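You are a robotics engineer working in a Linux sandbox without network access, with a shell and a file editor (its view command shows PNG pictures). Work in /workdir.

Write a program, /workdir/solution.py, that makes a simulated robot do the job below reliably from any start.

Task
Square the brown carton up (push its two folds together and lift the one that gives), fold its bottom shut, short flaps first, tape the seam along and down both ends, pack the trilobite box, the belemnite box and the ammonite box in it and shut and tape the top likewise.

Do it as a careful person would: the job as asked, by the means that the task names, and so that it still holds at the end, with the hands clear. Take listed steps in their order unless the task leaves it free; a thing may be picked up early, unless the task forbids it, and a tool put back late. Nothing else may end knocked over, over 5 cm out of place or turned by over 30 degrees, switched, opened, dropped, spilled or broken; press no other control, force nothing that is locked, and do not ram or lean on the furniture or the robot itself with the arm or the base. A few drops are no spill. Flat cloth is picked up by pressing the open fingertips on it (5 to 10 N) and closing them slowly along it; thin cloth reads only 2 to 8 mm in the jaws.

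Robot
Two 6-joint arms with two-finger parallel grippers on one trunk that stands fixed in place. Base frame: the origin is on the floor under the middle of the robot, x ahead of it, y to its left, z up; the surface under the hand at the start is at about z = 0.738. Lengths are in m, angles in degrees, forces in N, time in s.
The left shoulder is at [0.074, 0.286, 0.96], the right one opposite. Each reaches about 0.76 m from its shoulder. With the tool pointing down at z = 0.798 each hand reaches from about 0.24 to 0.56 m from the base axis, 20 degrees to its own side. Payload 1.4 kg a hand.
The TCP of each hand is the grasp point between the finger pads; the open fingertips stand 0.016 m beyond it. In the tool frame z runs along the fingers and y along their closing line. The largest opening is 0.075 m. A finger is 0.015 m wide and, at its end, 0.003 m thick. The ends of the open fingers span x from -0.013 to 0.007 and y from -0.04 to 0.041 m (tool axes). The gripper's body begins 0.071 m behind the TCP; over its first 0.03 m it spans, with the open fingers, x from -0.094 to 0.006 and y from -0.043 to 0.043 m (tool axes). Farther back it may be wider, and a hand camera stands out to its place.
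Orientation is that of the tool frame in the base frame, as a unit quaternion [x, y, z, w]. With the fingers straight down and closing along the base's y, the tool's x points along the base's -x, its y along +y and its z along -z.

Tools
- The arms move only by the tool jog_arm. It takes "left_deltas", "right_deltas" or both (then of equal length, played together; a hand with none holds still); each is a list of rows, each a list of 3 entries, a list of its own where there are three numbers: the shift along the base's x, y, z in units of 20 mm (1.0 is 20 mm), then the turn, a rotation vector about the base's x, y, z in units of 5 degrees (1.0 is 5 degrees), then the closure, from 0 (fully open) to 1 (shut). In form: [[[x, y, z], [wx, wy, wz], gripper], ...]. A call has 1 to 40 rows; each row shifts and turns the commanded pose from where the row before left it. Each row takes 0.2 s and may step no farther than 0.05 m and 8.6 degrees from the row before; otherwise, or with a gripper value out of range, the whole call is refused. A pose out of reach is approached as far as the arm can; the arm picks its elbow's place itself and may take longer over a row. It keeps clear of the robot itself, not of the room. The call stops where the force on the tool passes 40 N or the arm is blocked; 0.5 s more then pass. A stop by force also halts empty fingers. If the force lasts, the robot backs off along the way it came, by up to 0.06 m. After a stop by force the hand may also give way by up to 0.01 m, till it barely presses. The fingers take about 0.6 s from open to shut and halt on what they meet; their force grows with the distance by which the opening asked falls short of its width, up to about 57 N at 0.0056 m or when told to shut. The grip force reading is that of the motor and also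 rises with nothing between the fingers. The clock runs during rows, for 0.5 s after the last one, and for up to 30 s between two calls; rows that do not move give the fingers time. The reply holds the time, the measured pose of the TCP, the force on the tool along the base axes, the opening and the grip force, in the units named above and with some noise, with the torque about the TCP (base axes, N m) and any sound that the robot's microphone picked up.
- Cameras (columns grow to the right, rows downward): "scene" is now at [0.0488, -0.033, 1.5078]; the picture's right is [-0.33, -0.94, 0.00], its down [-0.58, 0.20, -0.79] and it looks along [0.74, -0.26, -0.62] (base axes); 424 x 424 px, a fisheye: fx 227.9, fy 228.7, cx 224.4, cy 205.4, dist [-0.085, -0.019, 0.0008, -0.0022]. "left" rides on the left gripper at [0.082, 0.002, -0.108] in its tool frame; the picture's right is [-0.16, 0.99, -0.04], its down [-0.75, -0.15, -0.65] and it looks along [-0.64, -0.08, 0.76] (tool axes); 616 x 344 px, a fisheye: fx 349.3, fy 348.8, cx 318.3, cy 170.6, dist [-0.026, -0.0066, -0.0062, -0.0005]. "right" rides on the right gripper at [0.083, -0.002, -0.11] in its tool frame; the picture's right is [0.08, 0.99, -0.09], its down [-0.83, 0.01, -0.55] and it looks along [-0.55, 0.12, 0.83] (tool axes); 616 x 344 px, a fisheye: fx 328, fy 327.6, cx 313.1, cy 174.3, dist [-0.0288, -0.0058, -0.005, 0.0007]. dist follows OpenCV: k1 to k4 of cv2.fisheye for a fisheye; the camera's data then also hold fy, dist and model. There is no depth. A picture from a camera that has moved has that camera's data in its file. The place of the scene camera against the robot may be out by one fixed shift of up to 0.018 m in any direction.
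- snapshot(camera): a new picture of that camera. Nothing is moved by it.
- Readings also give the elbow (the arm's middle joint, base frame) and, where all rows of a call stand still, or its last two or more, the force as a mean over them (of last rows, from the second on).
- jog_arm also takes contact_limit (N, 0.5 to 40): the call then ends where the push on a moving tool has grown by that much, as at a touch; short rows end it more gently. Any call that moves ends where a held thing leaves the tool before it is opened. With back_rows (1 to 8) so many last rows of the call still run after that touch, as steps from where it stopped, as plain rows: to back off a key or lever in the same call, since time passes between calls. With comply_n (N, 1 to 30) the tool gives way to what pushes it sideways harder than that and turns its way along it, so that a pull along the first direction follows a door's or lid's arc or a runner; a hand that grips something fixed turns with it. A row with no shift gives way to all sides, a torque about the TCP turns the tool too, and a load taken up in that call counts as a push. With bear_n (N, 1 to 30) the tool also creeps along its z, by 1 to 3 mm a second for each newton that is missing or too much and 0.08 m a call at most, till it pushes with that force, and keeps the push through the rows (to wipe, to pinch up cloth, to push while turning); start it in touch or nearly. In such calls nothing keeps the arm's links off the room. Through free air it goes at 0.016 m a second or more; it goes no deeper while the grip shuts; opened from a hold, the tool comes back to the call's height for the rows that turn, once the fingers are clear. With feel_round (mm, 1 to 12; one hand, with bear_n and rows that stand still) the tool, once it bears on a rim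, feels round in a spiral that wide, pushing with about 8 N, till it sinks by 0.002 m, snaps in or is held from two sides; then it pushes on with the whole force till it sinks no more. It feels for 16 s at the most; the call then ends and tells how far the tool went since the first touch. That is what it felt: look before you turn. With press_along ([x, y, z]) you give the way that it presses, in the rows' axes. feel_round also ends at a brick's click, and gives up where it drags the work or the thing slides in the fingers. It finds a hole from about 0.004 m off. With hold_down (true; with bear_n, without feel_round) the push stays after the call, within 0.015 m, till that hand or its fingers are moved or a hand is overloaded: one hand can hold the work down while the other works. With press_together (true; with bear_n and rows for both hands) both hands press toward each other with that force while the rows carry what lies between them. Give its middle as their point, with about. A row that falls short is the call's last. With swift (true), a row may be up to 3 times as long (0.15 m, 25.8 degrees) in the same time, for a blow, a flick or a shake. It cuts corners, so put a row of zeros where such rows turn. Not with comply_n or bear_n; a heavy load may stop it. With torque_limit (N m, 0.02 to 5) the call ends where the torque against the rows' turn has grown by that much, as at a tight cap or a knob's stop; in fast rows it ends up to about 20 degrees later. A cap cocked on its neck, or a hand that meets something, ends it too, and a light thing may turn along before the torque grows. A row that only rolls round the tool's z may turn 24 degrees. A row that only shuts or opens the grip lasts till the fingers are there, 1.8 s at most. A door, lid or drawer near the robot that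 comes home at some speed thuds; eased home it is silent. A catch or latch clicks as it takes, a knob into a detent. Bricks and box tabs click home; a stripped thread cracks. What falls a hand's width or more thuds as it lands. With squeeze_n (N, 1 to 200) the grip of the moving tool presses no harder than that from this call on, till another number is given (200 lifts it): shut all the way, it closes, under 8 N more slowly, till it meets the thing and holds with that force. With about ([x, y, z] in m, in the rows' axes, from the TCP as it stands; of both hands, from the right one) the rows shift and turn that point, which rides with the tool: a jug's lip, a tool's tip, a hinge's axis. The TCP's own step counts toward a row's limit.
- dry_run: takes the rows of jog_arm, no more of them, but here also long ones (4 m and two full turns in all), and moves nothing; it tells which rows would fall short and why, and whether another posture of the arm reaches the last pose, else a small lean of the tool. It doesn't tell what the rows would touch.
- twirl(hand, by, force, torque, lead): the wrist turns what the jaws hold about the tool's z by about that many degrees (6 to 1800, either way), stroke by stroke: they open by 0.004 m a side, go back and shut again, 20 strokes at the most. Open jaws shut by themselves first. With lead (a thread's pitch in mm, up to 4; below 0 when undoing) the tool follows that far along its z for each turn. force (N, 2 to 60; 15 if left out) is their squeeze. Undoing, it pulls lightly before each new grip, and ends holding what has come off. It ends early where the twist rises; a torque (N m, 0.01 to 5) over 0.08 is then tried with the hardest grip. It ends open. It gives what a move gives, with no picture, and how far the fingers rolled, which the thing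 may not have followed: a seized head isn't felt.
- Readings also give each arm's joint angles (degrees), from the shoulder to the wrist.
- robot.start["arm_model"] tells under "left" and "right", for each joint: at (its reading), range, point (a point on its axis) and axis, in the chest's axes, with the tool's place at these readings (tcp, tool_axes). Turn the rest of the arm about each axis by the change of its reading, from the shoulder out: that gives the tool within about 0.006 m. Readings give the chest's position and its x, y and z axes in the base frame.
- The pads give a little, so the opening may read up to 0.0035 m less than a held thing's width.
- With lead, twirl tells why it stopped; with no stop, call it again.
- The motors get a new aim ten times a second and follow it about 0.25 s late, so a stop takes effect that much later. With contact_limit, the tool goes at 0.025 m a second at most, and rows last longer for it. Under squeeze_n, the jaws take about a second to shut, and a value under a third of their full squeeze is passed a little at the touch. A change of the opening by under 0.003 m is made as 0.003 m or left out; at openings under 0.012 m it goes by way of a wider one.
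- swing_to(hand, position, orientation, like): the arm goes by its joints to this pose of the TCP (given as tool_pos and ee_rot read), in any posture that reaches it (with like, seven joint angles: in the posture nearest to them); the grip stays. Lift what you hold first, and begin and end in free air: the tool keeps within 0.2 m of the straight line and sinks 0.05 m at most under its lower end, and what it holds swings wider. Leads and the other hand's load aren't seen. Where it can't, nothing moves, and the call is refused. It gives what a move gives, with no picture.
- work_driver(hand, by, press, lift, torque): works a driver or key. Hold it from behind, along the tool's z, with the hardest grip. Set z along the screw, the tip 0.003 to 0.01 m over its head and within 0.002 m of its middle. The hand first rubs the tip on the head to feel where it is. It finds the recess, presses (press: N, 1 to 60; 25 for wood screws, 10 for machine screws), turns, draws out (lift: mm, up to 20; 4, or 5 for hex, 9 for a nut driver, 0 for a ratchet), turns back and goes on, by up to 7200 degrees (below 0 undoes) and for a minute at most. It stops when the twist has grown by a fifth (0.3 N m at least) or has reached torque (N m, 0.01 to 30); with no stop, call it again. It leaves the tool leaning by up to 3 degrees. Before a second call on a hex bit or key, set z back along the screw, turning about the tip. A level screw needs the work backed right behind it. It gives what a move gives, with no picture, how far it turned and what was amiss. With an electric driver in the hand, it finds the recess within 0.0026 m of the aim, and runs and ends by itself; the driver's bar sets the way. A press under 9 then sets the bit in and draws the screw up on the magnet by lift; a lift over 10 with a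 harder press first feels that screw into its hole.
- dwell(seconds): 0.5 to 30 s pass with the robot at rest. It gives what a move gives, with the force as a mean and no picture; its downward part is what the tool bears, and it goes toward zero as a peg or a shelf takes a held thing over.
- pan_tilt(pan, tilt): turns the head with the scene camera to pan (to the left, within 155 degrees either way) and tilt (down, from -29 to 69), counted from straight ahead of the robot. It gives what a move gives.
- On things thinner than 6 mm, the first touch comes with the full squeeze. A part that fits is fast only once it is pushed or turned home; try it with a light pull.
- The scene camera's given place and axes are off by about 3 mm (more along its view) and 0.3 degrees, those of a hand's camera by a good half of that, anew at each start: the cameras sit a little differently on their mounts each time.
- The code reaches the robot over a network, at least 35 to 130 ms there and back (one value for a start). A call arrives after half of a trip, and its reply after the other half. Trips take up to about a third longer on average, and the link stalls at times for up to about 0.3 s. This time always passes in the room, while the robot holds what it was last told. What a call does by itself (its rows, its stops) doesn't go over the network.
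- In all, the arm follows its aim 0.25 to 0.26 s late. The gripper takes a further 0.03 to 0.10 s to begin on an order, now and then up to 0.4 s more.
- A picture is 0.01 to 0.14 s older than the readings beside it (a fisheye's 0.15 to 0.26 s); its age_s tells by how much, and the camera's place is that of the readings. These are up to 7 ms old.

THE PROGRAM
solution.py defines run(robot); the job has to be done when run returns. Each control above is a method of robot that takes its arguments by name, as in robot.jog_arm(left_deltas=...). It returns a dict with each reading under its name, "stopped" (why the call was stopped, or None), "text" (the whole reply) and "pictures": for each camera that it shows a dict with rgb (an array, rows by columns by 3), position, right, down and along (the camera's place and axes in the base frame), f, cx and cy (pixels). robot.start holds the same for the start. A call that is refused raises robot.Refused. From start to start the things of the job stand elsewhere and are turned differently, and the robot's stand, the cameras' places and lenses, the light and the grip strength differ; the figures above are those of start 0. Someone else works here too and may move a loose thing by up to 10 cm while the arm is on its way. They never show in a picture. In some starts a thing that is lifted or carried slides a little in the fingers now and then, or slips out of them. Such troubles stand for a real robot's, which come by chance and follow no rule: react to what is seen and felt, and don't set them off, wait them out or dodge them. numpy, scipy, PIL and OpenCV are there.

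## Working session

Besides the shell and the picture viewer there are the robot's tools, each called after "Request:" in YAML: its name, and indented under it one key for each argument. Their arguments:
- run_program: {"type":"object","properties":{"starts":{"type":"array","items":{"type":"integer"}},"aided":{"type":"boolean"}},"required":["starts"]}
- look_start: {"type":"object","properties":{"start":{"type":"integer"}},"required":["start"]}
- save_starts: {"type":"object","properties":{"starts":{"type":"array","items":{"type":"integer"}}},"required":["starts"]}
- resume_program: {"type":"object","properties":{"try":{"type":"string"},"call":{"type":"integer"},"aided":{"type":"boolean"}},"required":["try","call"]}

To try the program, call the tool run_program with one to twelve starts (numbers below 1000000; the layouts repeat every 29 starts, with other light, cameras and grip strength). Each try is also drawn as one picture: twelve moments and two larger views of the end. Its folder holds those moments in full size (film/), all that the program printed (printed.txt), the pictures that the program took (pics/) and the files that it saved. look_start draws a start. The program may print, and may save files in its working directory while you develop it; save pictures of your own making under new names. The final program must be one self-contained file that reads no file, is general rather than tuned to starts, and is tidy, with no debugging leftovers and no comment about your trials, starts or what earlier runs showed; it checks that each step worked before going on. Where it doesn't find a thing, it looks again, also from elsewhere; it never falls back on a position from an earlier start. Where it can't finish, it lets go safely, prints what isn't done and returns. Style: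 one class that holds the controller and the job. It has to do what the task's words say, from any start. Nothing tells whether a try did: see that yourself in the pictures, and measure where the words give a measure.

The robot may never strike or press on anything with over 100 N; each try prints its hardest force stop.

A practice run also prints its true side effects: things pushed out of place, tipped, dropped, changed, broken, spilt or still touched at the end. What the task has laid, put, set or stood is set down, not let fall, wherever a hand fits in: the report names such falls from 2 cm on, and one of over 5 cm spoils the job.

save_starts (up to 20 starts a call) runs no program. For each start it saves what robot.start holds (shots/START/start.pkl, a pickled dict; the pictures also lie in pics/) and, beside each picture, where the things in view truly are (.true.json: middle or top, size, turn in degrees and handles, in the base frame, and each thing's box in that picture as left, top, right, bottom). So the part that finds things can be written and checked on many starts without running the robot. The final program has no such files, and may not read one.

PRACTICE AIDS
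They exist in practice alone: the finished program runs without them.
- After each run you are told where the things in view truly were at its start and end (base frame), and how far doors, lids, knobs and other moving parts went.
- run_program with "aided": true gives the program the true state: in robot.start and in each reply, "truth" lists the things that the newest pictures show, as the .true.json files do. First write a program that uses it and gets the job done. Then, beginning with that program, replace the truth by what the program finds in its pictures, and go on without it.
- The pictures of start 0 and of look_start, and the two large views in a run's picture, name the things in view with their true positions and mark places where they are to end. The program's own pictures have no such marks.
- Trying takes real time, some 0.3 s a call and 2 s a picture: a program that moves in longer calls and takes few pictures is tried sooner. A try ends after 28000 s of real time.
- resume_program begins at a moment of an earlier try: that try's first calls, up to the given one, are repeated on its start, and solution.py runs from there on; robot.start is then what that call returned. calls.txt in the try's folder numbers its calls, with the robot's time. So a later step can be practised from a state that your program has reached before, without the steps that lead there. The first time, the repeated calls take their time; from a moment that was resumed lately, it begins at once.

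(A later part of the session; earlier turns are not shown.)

```bash
cd /workdir && cat src/p_tape.py
```

```text
    # ------------------------------------------------------------------ flaps

    def on_flap(self, face, angle, radius=FLAP, out=CARD):
        return at(self.carton, flap_point(self.form.rim, self.form.skew, face, angle, radius, out))

    def outward(self, face):
        return frame(self.carton)[1] @ wall(face, self.form.skew)[1]

    def set_flaps(self, **angles):
        self.set_carton(self.carton, flaps=tuple(angles.get(face, angle) for face, angle in zip(FACES, self.form.flaps)))

    def without(self, *faces):
        return [box for box, face in zip(self.obstacles["carton"], [*FACES] + [None] * 5) if face not in faces]

    def plan_short(self, face):
        """The right hand's axes, and the point of its fingers' flank, with which to press on a short flap's edge."""
        normal, options = self.outward(face), []
        for outward, point in FLANKS:
            off = np.degrees(np.arccos(np.clip(STANCES @ outward @ unit(-Z - 0.42 * normal), -1, 1)))
            fair = (off < 20) & (STANCES @ outward @ normal < -0.2) & (np.abs(STANCES @ unit(CORNER - point) @ normal) > 0.55)
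            ease = np.min([self.ease("right", self.on_flap(face, angle), STANCES[fair], point, carton=self.without(face))
                           for angle in (0, 40, 80)], 0)
            score = ease - 3 * lack(ease, 0.15) - off[fair] / 40 + (STANCES[fair] * self.aim["right"][1]).sum((1, 2)) / 30
            options.append((score.max(), ease[score.argmax()], STANCES[fair][score.argmax()], point))
        return max(options, key=lambda option: option[0])[1:]

    def crease_short(self, face):
        """Press on a short flap's edge and bend it in past level; it springs back half way."""
        for _ in range(5):
            _, axes, point = self.plan_short(face)
            first, self.closure["right"] = self.form.flaps[face == "right"], 1.0
            self.travel({"right": (self.on_flap(face, first) + 0.033 * Z, axes)}, point)
            if self.track() > 0.015:
                continue
            normal = self.outward(face)
            self.move("right", (self.on_flap(face, first, out=0.006) + 0.008 * Z, axes), point=point, step=0.012)
            self.move("right", *[(self.on_flap(face, angle), axes, -9 * Z - 1.5 * normal) for angle in (8, 15, 22) if angle > first],
                      *[(self.on_flap(face, angle), axes, -4.3 / np.sin(np.radians(angle)) * Z) for angle in range(30, 66, 7)], point=point)
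            self.set_flaps(**{face: 55})
            self.track()
            radius = np.clip(np.linalg.norm((self.aimed("right", CORNER)[0] - self.on_flap(face, 0, 0)) @ np.c_[normal, Z]), 0.042, 0.058)
            self.move("right", *[(self.on_flap(face, angle, radius), axes, -5.5 * Z) for angle in range(73, 109, 7)], point=CORNER)
            bent = self.miss("right", CORNER)[2] < 0.008
            self.move("right", *[(self.on_flap(face, angle, radius), axes) for angle in (95, 80, 65, 50)],
                      (self.on_flap(face, 50, radius) + 0.07 * Z, axes), point=CORNER)
            self.set_flaps(**{face: 60 if bent else 25})
            self.track()
            if bent:
                return
        raise Trouble(f"the {face} flap doesn't fold")

    def hold_shorts(self):
        """Hold both short flaps down with the right hand: the left one by its fingertips, the right one by its fingers' backs."""
        def path():
            return np.array([self.on_flap("left", angle, 0.052) + 0.012 * self.outward("near") for angle in range(58, 107, 6)])

        for _ in range(3):
            axes = self.stance("right", path()[[0, -1]], frame(self.carton)[1] @ squeeze_axes(1, 0, -3, 32, -90), CORNER,
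                               carton=self.obstacles["carton"][2:4])[0]
            self.travel({"right": (path()[0] + 0.05 * Z, axes)}, CORNER)
            if self.track() < 0.015:
                break
        self.move("right", (path()[0] + 0.015 * Z, axes), *[(p, axes, -(1.4 + 0.6 * i) * Z) for i, p in enumerate(path()[1:])],
                  point=CORNER, step=0.015)
        self.set_flaps(left=90, right=90)

    def long_pose(self, face, angle, lean, depth=0.016):
        """The fingertips' place and the axes of a hand that holds a long flap by its left edge."""
        along, up = frame(self.carton)[1][:, 1], unit(self.on_flap(face, angle) - self.on_flap(face, angle, 0))
        return (self.on_flap(face, angle, 0.06, CARD / 2) + (LONG / 2 - 0.004 - depth) * along,
                np.c_[-up, np.cross(along, up), -along] @ rot("y", lean))

    def plan_long(self, face):
        leans = np.arange(-20, 46, 5)
        ease = np.min([self.ease("left", *self.long_pose(face, angle, leans, depth), carton=[], other=face == "far" and self.aim["right"])
                       for angle, depth in ((0, -0.03), (0, 0.016), (38, -0.03), (38, 0.016), (76, 0.016))], 0)
        best = np.argmax(np.minimum(ease, 0.5 + ease / 4) - np.abs(leans - 20) / 200)
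        return ease[best], leans[best]

    def bend_long(self, face, lean, force, *angles):
        self.move("left", *[(*self.long_pose(face, angle, lean), -force * Z) for angle in angles], turn=4)
        self.set_flaps(**{face: angles[-1]})

    def crease_long(self, face):
        """Take a long flap by its left edge and bend it in half way; return the hand's lean."""
        for _ in range(5):
            lean, self.closure["left"] = self.plan_long(face)[1], 0.45
            self.travel({"left": self.long_pose(face, 0, lean, -0.03)})
            if self.track() > 0.015:
                continue
            self.move("left", self.long_pose(face, 0, lean, -0.01), self.long_pose(face, 0, lean), step=0.012)
            self.jaws("left", 0, squeeze_n=40)
            self.bend_long(face, lean, 8, 0, 15, 30, 42)
            if self.width("left") > 0.0015:
                return lean
            self.jaws("left", 0.04)
            self.move("left", self.long_pose(face, 30, lean, -0.03))
            self.set_flaps(**{face: 0})
        raise Trouble(f"the {face} flap doesn't fold")

    def hold_flaps(self):
        """Press both long flaps shut with the open fingers of the left hand."""
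        def seam(x, z):
            return at(self.carton, x, 0.055, self.form.rim + z)

        near, far = self.form.flaps[2:]
        aside, above = -0.02 * (near < 90 <= far), 0.02 + FLAP * np.cos(np.radians(near))
        self.closure["left"] = 0.4 * (far == 90)
        for _ in range(3):
            axes = self.stance("left", [seam(0, 0.004), seam(aside, above)], frame(self.carton)[1] @ squeeze_axes(-1, 10, 0, 52, -90),
                               carton=[], opening=OPENING)[0]
            self.travel({"left": (seam(aside, above + 0.015), axes)})
            if self.track() < 0.015:
                break
        self.move("left", (seam(aside, 0.55 * above), axes), (seam(aside / 4, 0.3 * above), axes, 70 * aside * self.outward("near") - 3 * Z), step=0.01)
        self.closure["left"] = 0.4
        self.move("left", (seam(0, 0.004), axes, -8 * Z), (seam(0, 0.004), axes, -18 * Z), step=0.008)
        self.set_flaps(near=90, far=90)
        if abs(self.miss("left")[2] + 0.006) > 0.012:
            raise Trouble("the long flaps can't be held shut")

    def fold_flaps(self):
        """Fold the upper flaps in, the short ones first, hand over hand. In the end the left hand holds them shut."""
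        self.shove(self.spot, 0.05)
        self.rest("left")
        self.crease_short("right")
        self.crease_short("left")
        self.shove(self.spot, 0.035)
        self.rest("left", out=10)
        self.hold_shorts()
        lean = self.crease_long("far")
        self.nudge("right", 0.095 * Z + 0.03 * self.outward("right"), point=CORNER, step=0.018)
        press = at(self.carton, 0.032, -0.06, self.form.rim + CARD)
        axes = self.stance("right", [press, press + 0.08 * Z], frame(self.carton)[1] @ squeeze_axes(1, 0, -20, 28, 20),
                           carton=placed(self.carton, standing_carton(self.form.rim, [90, 90, 50, 90], 0)[2:3]))[0]
        self.travel({"right": (press + 0.08 * Z, axes)})
        self.bend_long("far", lean, 4, 54, 66, 73)
        self.move("right", (press + 0.025 * Z, axes), (press + 0.012 * Z, axes, -3.5 * Z - self.outward("far")), step=0.012)
        self.bend_long("far", lean, 0, 73)
        self.jaws("left", 0.013)
        self.move("left", self.long_pose("far", 75, lean, -0.03), step=0.012)
        self.move("right", (press, axes, -9 * Z))
        self.set_flaps(far=90)
        lean = self.crease_long("near")
        self.bend_long("near", lean, 6, 54, 66, 80)
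        self.bend_long("near", lean, 0.5, 60, 38)
        self.jaws("left", 0.02)
        self.move("left", self.long_pose("near", 38, lean, -0.03), step=0.015)
        self.set_carton(self.carton, skew=0.0)
        self.hold_flaps()
        self.nudge("right", TCP)
        self.nudge("right", 0.06 * Z + 0.02 * self.outward("right"))

    # ------------------------------------------------------------------ the tape gun

    def pick_up(self, hand, name, widths, weight, centre, balls, squeeze):
        """Shut the fingers on a thing and take its weight; False if their opening doesn't fit it."""
        self.settle(hand, tries=2)
        opening, (p, axes) = self.width(hand), self.aimed(hand)
        self.jaws(hand, 0, squeeze_n=squeeze)
        if not widths[0] < self.width(hand) < widths[1]:
            self.jaws(hand, opening)
            self.nudge(hand, 0.08 * Z)
            return False
        self.load[hand], self.cargo[hand] = (weight, (centre - p) @ axes), np.c_[(balls[:, :3] - p) @ axes, balls[:, 3]]
        del self.obstacles[name]
        return True

    def let_go(self, hand, opening):
        self.load[hand], self.cargo[hand] = (0.0, TCP), ()
        self.nudge(hand, TCP)
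        self.jaws(hand, opening)

    def gun_pose(self, place, grip, above=0.0):
        return at(place, GRIPS[grip][1] + (GUN_HEIGHT + above) * Z), rot("z", place[3]) @ GRIPS[grip][0]

    def find_gun(self):
        """Look for the gun from the hand, else from the head; return how far it is from where it was thought to be."""
        place, score = self.spot_hub(self.look("right"))
        if score < 0.55:
            for out in (80, 90, 70):
                self.rest("right", out=out)
                place, score = self.spot_gun(self.look())
                if score > 0.4:
                    break
            else:
                raise Trouble("the tape gun isn't to be seen")
        moved = apart(place - self.gun)
        self.set_gun(place)
        return moved

    def take_gun(self, grip):
        for _ in range(5):
            self.closure["right"] = 0.1
            self.travel({"right": self.gun_pose(self.gun, grip, 0.09)}, TCP, pause=1)
            self.find_gun()
            if np.linalg.norm(self.gun_pose(self.gun, grip, 0.09)[0] - self.aim["right"][0]) > 0.03:
                continue
            self.move("right", self.gun_pose(self.gun, grip, 0.05), self.gun_pose(self.gun, grip), point=TCP, step=0.018)
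            middle = self.gun + [0, 0, GUN_HEIGHT, 0]
            if self.pick_up("right", "gun", (0.015, 0.03), GUN_WEIGHT, at(middle, 0.03 * X),
                            np.c_[at(middle, GUN_BALLS[:, :3]), GUN_BALLS[:, 3]], 200):
                return self.nudge("right", 0.04 * Z, step=0.012)
        raise Trouble("the tape gun can't be picked up")

    def put_gun(self, place, grip):
        self.travel({"right": self.gun_pose(place, grip, 0.04)}, TCP)
        self.move("right", self.gun_pose(place, grip), point=TCP, step=0.008)
        self.let_go("right", 0.065)
        self.nudge("right", 0.09 * Z)
        self.set_gun(place)

    def park_gun(self, flat_spot):
        """Lay the gun out of the carton's way, turned so that the hand can take it for taping."""
        places = self.places(0.02, range(10, 81, 10), self.gun, 0.25)
        things = self.room(places, GUN_BALLS[:, :3] + 0.02 * Z, "gun")[0] - 0.02
        head, handle = (self.room(places, outline)[1] for outline in (np.vstack([ring(ROLL, 0.055), GUN_BALLS[-4:, :3]]), GUN_BALLS[:4, :3]))
        busy = [box for place in (self.carton, flat_spot) for box in placed(place, FLAT + [(-0.22 * Y, np.eye(3), np.array([0.08, 0.05, 0.1]))])]
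        busy += placed(self.spot, [(-0.08 * Y, np.eye(3), np.array([0.13, 0.16, 0.1]))])
        clear = np.min([box_distance(at_all(places, GUN_BALLS[:, :3]), box) - GUN_BALLS[:, 3] for box in busy], (0, 2))
        ease = np.min([self.ease("right", at_all(places, np.array([spot + (GUN_HEIGHT + above) * Z]))[:, 0], rot("z", places[:, 3]) @ own, TCP, gun=[])
                       for own, spot in GRIPS.values() for above in (0, 0.09)], 0)
        self.parking = least(places, np.linalg.norm((places - self.gun) * [1, 1, 0, 0.001], axis=1) + lack(ease, 0.5) + 3 * lack(ease, 0.2)
                             + 8 * (lack(things, 0.02) + lack(head, 0.02) + lack(handle, -0.03)) + 4 * lack(clear, 0.02))
        self.take_gun("carrying")
        self.gun_home = self.gun
        self.put_gun(self.parking, "carrying")

    def return_gun(self):
        for _ in range(3):
            self.take_gun("carrying")
            self.put_gun(self.gun_home, "carrying")
            if self.find_gun() < 0.03:
                return
        raise Trouble("the tape gun isn't back in its place")

    def lay_strip(self):
        """While the left hand holds the flaps down, tape up the right end and along the seam to past its middle."""
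        self.take_gun("taping")
        own, spot = GRIPS["taping"]
        roller = (ROLLER + [-0.009, 0.003, 0] - spot) @ own

        def stop(y, z, pitch=90, push=TCP):
            return (at(self.carton, 0, y, self.form.rim + z), rot("z", self.carton[3] - 90) @ rot("y", pitch) @ rot("x", 90) @ own,
                    frame(self.carton)[1] @ push)

        def roll(*stops, step=0.008):
            self.move("right", *stops, point=roller, step=step, turn=3)
            return str(self.reading.get("heard"))

        self.travel({"right": stop(-0.17, 0)[:2]}, roller)
        self.track()
        roll(stop(-0.13, -0.052), step=0.015)
        self.settle("right", point=roller, within=0.003)
        self.peek()
        wall = roll(stop(-0.116, -0.052, 90, 6.5 * Y), stop(-0.116, -0.052, 90, 6.5 * Y), stop(-0.116, 0, 90, 6.5 * Y), step=0.006)
        roll(stop(-0.118, 0), stop(-0.118, 0.028), stop(-0.079, 0.028, 85), step=0.012)
        self.settle("right", point=roller, within=0.003)
        roll(stop(-0.079, 0.016, 85, -7 * Z), step=0.005)
        self.peek()
        top = roll(stop(0.012, 0.016, 85, Y - 7 * Z), step=0.01)
        self.peek("left")
        cut = roll(stop(0.012, 0.016, 85), stop(0.012, 0.03, 85), stop(-0.04, 0.13, 85), step=0.02)
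        self.nudge("left", TCP, -2 * Z)
        shut = self.miss("left")[2] < 0.01
        self.nudge("left", 0.07 * Z)
        self.peek("left")
        self.rest("left", out=10)
        self.put_gun(self.parking, "taping")
        return wall, top, cut, shut

    def tape(self):
        """Tape the seam along and down both ends, with one strip from each end."""
        self.lay_strip()
        self.set_carton(self.carton - [0, 0, 0, 180])
        self.shove(self.spot)
        self.rest("right")
        self.hold_flaps()
        self.lay_strip()
```

```bash
cd /workdir; cat dev/dev3.py; cat dev/mk2.sh dev/re dev/lg dev/all.sh; cat dev/plan.py; cat dev/st.py; cat dev/ed.py; tail -30 solution.py
```

```text
import pickle, glob, time, sys
A=np.array
def r3(v,n=3): return str(np.round(np.asarray(v,float),n).tolist()).replace('.0,',',').replace('.0]',']').replace(', ',',').replace('-0,','0,').replace('-0]','0]')
def mm(p): p=A(p,float); return r3(np.r_[p[:3]*1e3,p[3:]],0).replace(',nan','')
class Dev(Packer):
    SKIP=('robot','reading','logf','recf')
    def __init__(s,robot,run=None,n=None):
        s.n=0; s.truth={}; s.extra=''
        super().__init__(robot)
        if run: s.__dict__.update(pickle.load(open(glob.glob(f'/workdir/runs/{run}*/st/{n}.pkl')[0],'rb')))
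        s.form=Form(*s.form); s.logf=open('log.txt','w'); import os; os.makedirs('st',exist_ok=True)
        for t in robot.start.get('truth') or []: s.truth[t['name']]=dict(t,n=s.n)
    def log(s,*a): print(*a,file=s.logf,flush=True)
    def peek(s,camera='scene'): s.call('snapshot',camera=camera)
    def note(s,*a): s.log('  note',*[('%.3g'%v if isinstance(v,float) else r3(v) if isinstance(v,np.ndarray) else v) for v in a])
    def track(s,*a):
        old=s.carton; r=super().track(*a); t=s.true_carton() if s.truth else None
        s.log('  seen',mm(s.carton[:2]),'%.0f'%s.carton[3],'moved %.0f'%(r*1e3),'sk%.0f'%s.form.skew*int(abs(s.form.skew)>4.5),'q%.2f'%s.q,'' if t is None else 'err'+mm((s.carton-t[:4])[:2])+'%.0f'%wrap(s.carton[3]-t[3],180)); return r
    def match(s,*a):
        r=super().match(*a); s.q=r[2]; return r
    def go(s,first=0,last=99):
        for i,(name,f) in list(enumerate(s.steps()))[first:last+1]:
            s.log('==',i,name,'call',s.n); f()
            if i!=1: s.peek()
    def force(s,h,point=None):
        q=s.joints(h); point=s.aim[h][3] if point is None else point; t0=s.torques(h,q,TCP,point)[1]
        J=np.transpose([s.torques(h,q,e,point)[1]-t0 for e in np.eye(3)])*COMPLIANCE[:,None]
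        return np.linalg.lstsq(J,q-s.goal[h]-COMPLIANCE*t0,rcond=None)[0]
    def where(s):
        f=sys._getframe(2); o=[]
        while f:
            if f.f_code.co_name not in('sweep','move','nudge','<lambda>','<listcomp>','call','play','look','run','<module>','wrapped') and 'self' in f.f_locals and f.f_locals['self'] is s: o.append(f.f_code.co_name)
            f=f.f_back
        return '<'.join(o[:2])
    def call(s,name,**a):
        r=super().call(name,**a); s.n+=1
        for t in r.get('truth') or []: s.truth[t['name']]=dict(t,n=s.n)
        if name in('snapshot','dwell'):
            st={k:v for k,v in s.__dict__.items() if k not in s.SKIP}; st['form']=tuple(s.form)
            if name=='snapshot':
                c=a['camera']; d=r['pictures'][c]; st['shot']=(c,d,{k:v for k,v in s.reading.items() if k not in('pictures','text','truth')},s.where())
                cv2.imwrite(f'v{s.n:03d}_{c}.png',d['rgb'][...,::-1]); s.log('  #',s.n,c,s.change())
            pickle.dump(st,open(f'st/{s.n}.pkl','wb'))
        if name=='swing_to': s.log('  SWING',s.n,a['hand'],r.get('stopped'))
        if name=='jog_arm':
            ex=' '.join(k[:24]+':'+str(v)[:60] for k,v in r.items() if not k.startswith(('left_','right_','chest','head','left joints','right joints')) and k not in('t','text','truth','pictures','stopped') and v and 'so far' not in k and 'stopped' not in k)
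            s.extra=('STOP '+r['stopped'][10:110] if r['stopped'] else '')+ex
        return r
    def play(s,paths,**o):
        aims={h:p[-1] for h,p in paths.items()}; warn={}
        for h,p in paths.items():
            P,R=A([a[0] for a in p]),A([a[1] for a in p]); m=s.margin(h,P,R).min()
            if m<0: warn[h[0]+':MARGIN']=round(m)
            for k,g in s.gaps(h,P,R,max(s.width(h)*bool(s.load[h][0]),(1-s.closure[h])*.075),len(paths)==1 and s.aim[MATE[h]],('table','carton','gun')).items():
                if g.min()<0 and (k!='carton' or 'travel' in s.where()): warn[h[0]+':'+k]=round(g.min()*1e3)
        ok=super().play(paths,**o)
        if warn: s.extra+=' NEAR '+str(warn)
        s.log(s.n,f"t{s.reading['t']:.0f}",s.where(),' | '.join(f"{h[0]} {mm(s.pose(h,a[3])[0])} e{mm(s.pose(h,a[3])[0]-a[0]-a[1]@a[3])}{' F'+r3(s.force(h),0) if np.any(a[2]) else ''} w{s.width(h)*1e3:.0f} q{r3(s.joints(h),0)}" for h,a in aims.items()),s.extra+s.change())
        return ok
    def true_carton(s):
        T=s.truth; n=max(t.get('n',0) for t in T.values()); c=T['brown carton']; F={k[13:]:A(t['centre']) for k,t in T.items() if t.get('n',0)==n and k.startswith('brown') and 'centre' in t}
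        P=[(F[a]+F[b])/2 for a,b in(('','back wall'),('left wall','right wall'),*[(f'{i} {e} flap',f'{j} {e} flap') for e in('top','bottom') for i,j in(('left','right'),('front','back'))]) if a in F and b in F]
        return np.r_[P[0] if P else [np.nan]*3,[wrap(c['yaw']+90),c['tilt']] if '' in F else [np.nan]*2]
    def change(s):
        T=s.truth
        if 'brown carton' not in T: return ''
        now={'C':mm(s.true_carton()),**{''.join(w[0] for w in k.split()[2:]):'%.0f'%(t['now']+1e-3) for k,t in T.items() if 'now' in t and 'back wall' not in k and 'right wall' not in k}}
        now.update({k.split()[-1][:3] if 'box' not in k else k[:3]:mm(np.r_[t['centre'],t.get('yaw',0),t.get('tilt',0)]) for k,t in T.items() if 'brown' not in k and 'centre' in t})
        now={k:v.replace('-0','0') for k,v in now.items()}; old=getattr(s,'shown',now); s.shown=now
        return ''.join(f' {k}={v}' for k,v in now.items() if old.get(k,v)!=v)
def traced(*names):
    def short(v):
        if isinstance(v,dict): return '{'+' '.join(f'{k[:4]}:{short(x)}' for k,x in v.items())+'}' if 'rgb' not in v else 'view'
        if isinstance(v,np.ndarray): return mm(v) if v.ndim==1 and len(v)>2 else 'z'+r3(v[:,2],2)+'x'+r3(v[:,0],2) if v.shape==(3,3) else r3(v) if v.size<3 else '..'
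        if isinstance(v,(tuple,list)): return '('+' '.join(map(short,v[:6]))+')'
        return '%.3g'%v if isinstance(v,(float,np.floating)) else str(v)[:12]
    for name in names:
        def make(name):
            def wrapped(s,*a,**k):
                t=time.process_time(); r=getattr(Packer,name)(s,*a,**k); t=time.process_time()-t
                s.log('!',name,short(r),'%.1fs'%t if t>.5 else ''); return r
            return wrapped
        setattr(Dev,name,make(name))
#!/bin/bash
cd /workdir; (cat src/*.py dev/dev3.py; cat) > solution.py; python3 -c "import solution"
#!/bin/bash
cd /workdir; sed -n '/^traced(/,$p' solution.py > /tmp/body.py && dev/mk2.sh < /tmp/body.py
#!/bin/bash
cd $(/workdir/dev/last.sh ${2:-1}); sed -E 's/ q\[[^]]*\]//g; s/ w0//g; s/sweep<//; s/<(fold_flaps|lay_strip|shove)//; s/ (ftf|btf|ltf|rtf)=-?[0-4]\b//g; s/ +/ /g' log.txt | grep -v "^ # [0-9]* scene *$" | grep -E "${1:-.}" | cut -c1-200; tail -n 2 printed.txt | cut -c1-300
#!/bin/bash
cd /workdir; (dev/py dev/plan.py $(seq 0 2 28) > /tmp/p0.txt 2>&1 &  dev/py dev/plan.py $(seq 1 2 28) > /tmp/p1.txt 2>&1; wait); sort -n /tmp/p0.txt /tmp/p1.txt | cut -c1-${1:-170}
"""plan.py starts : whole job on a kinematic fake with a world that follows the plan"""
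from fake import *
from solution import *
class W(Dev):
    def look(s,camera='scene'): return None
    def track(s,*a): return 0
    def is_open(s,v): return True
    def stripe(s,v): return np.ones(11)*(s.step!=6)
    def find_gun(s): return 0
    def miss(s,*a,**k): return np.zeros(3)
    def peek(s,*a): pass
    def width(s,h): return max(Dev.width(s,h),s.held.get(h,0),.002) if hasattr(s,'held') else .075
    def pick_up(s,h,name,w,*a): s.held[h]=np.mean(w); return Dev.pick_up(s,h,name,w,*a)
    def let_go(s,h,o): Dev.let_go(s,h,o); s.held[h]=0
    def spot_boxes(s,*a): return {k:(v,.06) for k,v in s.boxes.items()}
    def note(s,*a):
        if isinstance(a[0],str) and a[0] in SIDE: s.E.append((s.step,'over'+a[0][0],a[1]))
    def pose(s,h,point=TCP): return s.aimed(h,point) if h in s.aim else Dev.pose(s,h,point)
    def recognise(s,*g): s.set_carton(g[-1][0],**g[-1][1]._asdict()); return len(g)-1
    def survey(s):
        T=s.truth; s.held={}; s.table=T['brown carton']['centre'][2]-.002; P=lambda k,z=0,dy=0:np.r_[T[k]['centre'][:2],s.table+z,T[k]['yaw']+dy]
        c=P('brown carton',0,90); s.set_carton(np.r_[at(c,0,-.07,0),c[3]]); s.set_gun(P('red tape gun'))
        for k in SPECIMENS: s.set_box(k,P(k+' box',.044))
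        l=P('carton leaflet',0,90); s.obstacles.update(table=placed([0,0,s.table,0],TABLE),board=placed(P('loan board'),BOARD),leaflet=placed(np.r_[at(l,-.0965,0,0),l[3]],LEAFLET))
        edge=max(.21,min(at(s.carton,CORNERS*FLAT[0][2])[:,0].min()+.01,.29)); s.felt=np.minimum(MAP[...,0]-edge,np.linalg.norm(MAP[...,:2]-s.gun[:2]-[.15,-.22],axis=-1)-.08).astype(np.float32)
        s.rest(*SIDE)
for n,i in (('plan_shove',0),('stance',1),('plan_short',0),('plan_long',0),('plan_box',0),('plan_stand',0)):
    def mk(n,i):
        def wrapped(s,*a,**k):
            r=getattr(Dev,n)(s,*a,**k); s.E.append((s.step,n.replace('plan_','')[:5]+(a[0][0] if n=='stance' else a[0][0] if n in('plan_short','plan_long') else r[1][0]+'R'*(r[4] is not None) if n=='plan_box' else r[1][0] if n=='plan_stand' else ''),r[i])); return r
        setattr(W,n,wrapped)
    mk(n,i)
def truth(s):
    st,T=shot(s)
    for o in range(1001,1021):
        if o%29==s: T={**shot(o)[1],**T}
    for D in glob.glob(f'/workdir/runs/*_start*/st'):
        if int(D.split('start')[1][:-3])%29==s and any(k not in T for k in('red tape gun','loan board','carton leaflet')):
            for f in glob.glob(D+'/1?.pkl')[:3]: T={**pickle.load(open(f,'rb'))['truth'],**T}
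    c=T['brown carton']['centre']; B=A([T[k+' box']['centre'][:2] for k in SPECIMENS])
    T.setdefault('red tape gun',dict(centre=[c[0]+.03,c[1]-.38],yaw=0)); T.setdefault('carton leaflet',dict(centre=[c[0]+.34,c[1]-.08],yaw=-90)); T.setdefault('loan board',dict(centre=B.mean(0),yaw=heading(np.linalg.svd(B-B.mean(0))[2][1])))
    return st,{k:dict(v,name=k) for k,v in T.items()}
if __name__=='__main__':
  for s in map(int,sys.argv[1:]):
    try: F=Fake(*truth(s))
    except KeyError: continue
    os.makedirs(f'/tmp/fake/{s}',exist_ok=True); os.chdir(f'/tmp/fake/{s}'); d=W(F); d.E=[]; t=time.process_time(); err=''
    try:
        for d.step,(name,f) in enumerate(d.steps()):
            if not any(w in name for w in os.environ.get('SKIP','').split()): d.log('==',name); f()
    except Trouble as e: err=f'{name}: {e}'
    import re; near={}
    for l in open('log.txt'):
        for k,v in re.findall(r"'(\w:[^']*)': (-\d+)",l):
            k=l.split()[2].split('<')[-1][:7]+k[:5]
            if int(v)<-6 and k!='pick_upr:gun': near[k]=min(near.get(k,0),int(v))
    print(s,mm(d.spot[[0,1]]),'t%.0f+%.0f'%(d.reading['t'],time.process_time()-t),'sh%d R%d'%(sum(e[1]=='shove' for e in d.E),sum('R' in e[1] for e in d.E)),*[f'{i}{n}{e:.2f}' for i,n,e in d.E if e<.12 and 'box' not in n or 'stand' in n and e<.15],*[f'{k}{v}' for k,v in near.items()],err,flush=True)
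import sys,glob,pickle,os; sys.path[:0]=['/workdir','/workdir/dev']
from solution import *
import solution as S
def tile(ims,cols):
    h=max(i.shape[0] for i in ims); w=max(i.shape[1] for i in ims)
    W=np.zeros((-(-len(ims)//cols)*h,cols*w,3),np.uint8)
    for k,i in enumerate(ims): W[k//cols*h:k//cols*h+i.shape[0],k%cols*w:k%cols*w+i.shape[1]]=np.clip(i,0,255)
    return W
def show(ims,cols): cv2.imwrite('/tmp/a.png',tile(ims,cols)[...,::-1])
def full(D): return D if '/' in D else sorted(glob.glob(f'/workdir/runs/{D}*'))[0]
def nums(D): return sorted(int(os.path.basename(f)[:-4]) for f in glob.glob(full(D)+'/st/*.pkl'))
def state(D,n): return pickle.load(open(f'{full(D)}/st/{n}.pkl','rb'))
def load(D,n):
    st=state(D,n)
    class R: start=st['shot'][2]
    d=Packer(R); d.__dict__.update(st); d.form=Form(*d.form); return d
def view(d,st): d.reading=st['shot'][2]; return d.prepare(*st['shot'][:2])
def sub(f,a,b):
    f=find(f); s=open(f).read(); assert a in s,(f,a); open(f,'w').write(s.replace(a,b))
def between(f,a,b,new):
    f=find(f); s=open(f).read(); i=s.index(a); j=s.index(b,i+1) if b else len(s); open(f,'w').write(s[:i]+new+s[j:])
def find(f):
    import glob; return f if '/' in f else glob.glob(f'/workdir/src/{f}*')[0]
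def add(f,new): open(find(f),'a').write(new)
        return ok
    def true_carton(s):
        T=s.truth; n=max(t.get('n',0) for t in T.values()); c=T['brown carton']; F={k[13:]:A(t['centre']) for k,t in T.items() if t.get('n',0)==n and k.startswith('brown') and 'centre' in t}
        P=[(F[a]+F[b])/2 for a,b in(('','back wall'),('left wall','right wall'),*[(f'{i} {e} flap',f'{j} {e} flap') for e in('top','bottom') for i,j in(('left','right'),('front','back'))]) if a in F and b in F]
        return np.r_[P[0] if P else [np.nan]*3,[wrap(c['yaw']+90),c['tilt']] if '' in F else [np.nan]*2]
    def change(s):
        T=s.truth
        if 'brown carton' not in T: return ''
        now={'C':mm(s.true_carton()),**{''.join(w[0] for w in k.split()[2:]):'%.0f'%(t['now']+1e-3) for k,t in T.items() if 'now' in t and 'back wall' not in k and 'right wall' not in k}}
        now.update({k.split()[-1][:3] if 'box' not in k else k[:3]:mm(np.r_[t['centre'],t.get('yaw',0),t.get('tilt',0)]) for k,t in T.items() if 'brown' not in k and 'centre' in t})
        now={k:v.replace('-0','0') for k,v in now.items()}; old=getattr(s,'shown',now); s.shown=now
        return ''.join(f' {k}={v}' for k,v in now.items() if old.get(k,v)!=v)
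def traced(*names):
    def short(v):
        if isinstance(v,dict): return '{'+' '.join(f'{k[:4]}:{short(x)}' for k,x in v.items())+'}' if 'rgb' not in v else 'view'
        if isinstance(v,np.ndarray): return mm(v) if v.ndim==1 and len(v)>2 else 'z'+r3(v[:,2],2)+'x'+r3(v[:,0],2) if v.shape==(3,3) else r3(v) if v.size<3 else '..'
        if isinstance(v,(tuple,list)): return '('+' '.join(map(short,v[:6]))+')'
        return '%.3g'%v if isinstance(v,(float,np.floating)) else str(v)[:12]
    for name in names:
        def make(name):
            def wrapped(s,*a,**k):
                t=time.process_time(); r=getattr(Packer,name)(s,*a,**k); t=time.process_time()-t
                s.log('!',name,short(r),'%.1fs'%t if t>.5 else ''); return r
            return wrapped
        setattr(Dev,name,make(name))
traced('lay_strip','plan_box')
def run(robot):
    d=Dev(robot,'073',236); d.track()
    try: d.go(8,10)
    except Trouble as e: d.log('TROUBLE',e)
```

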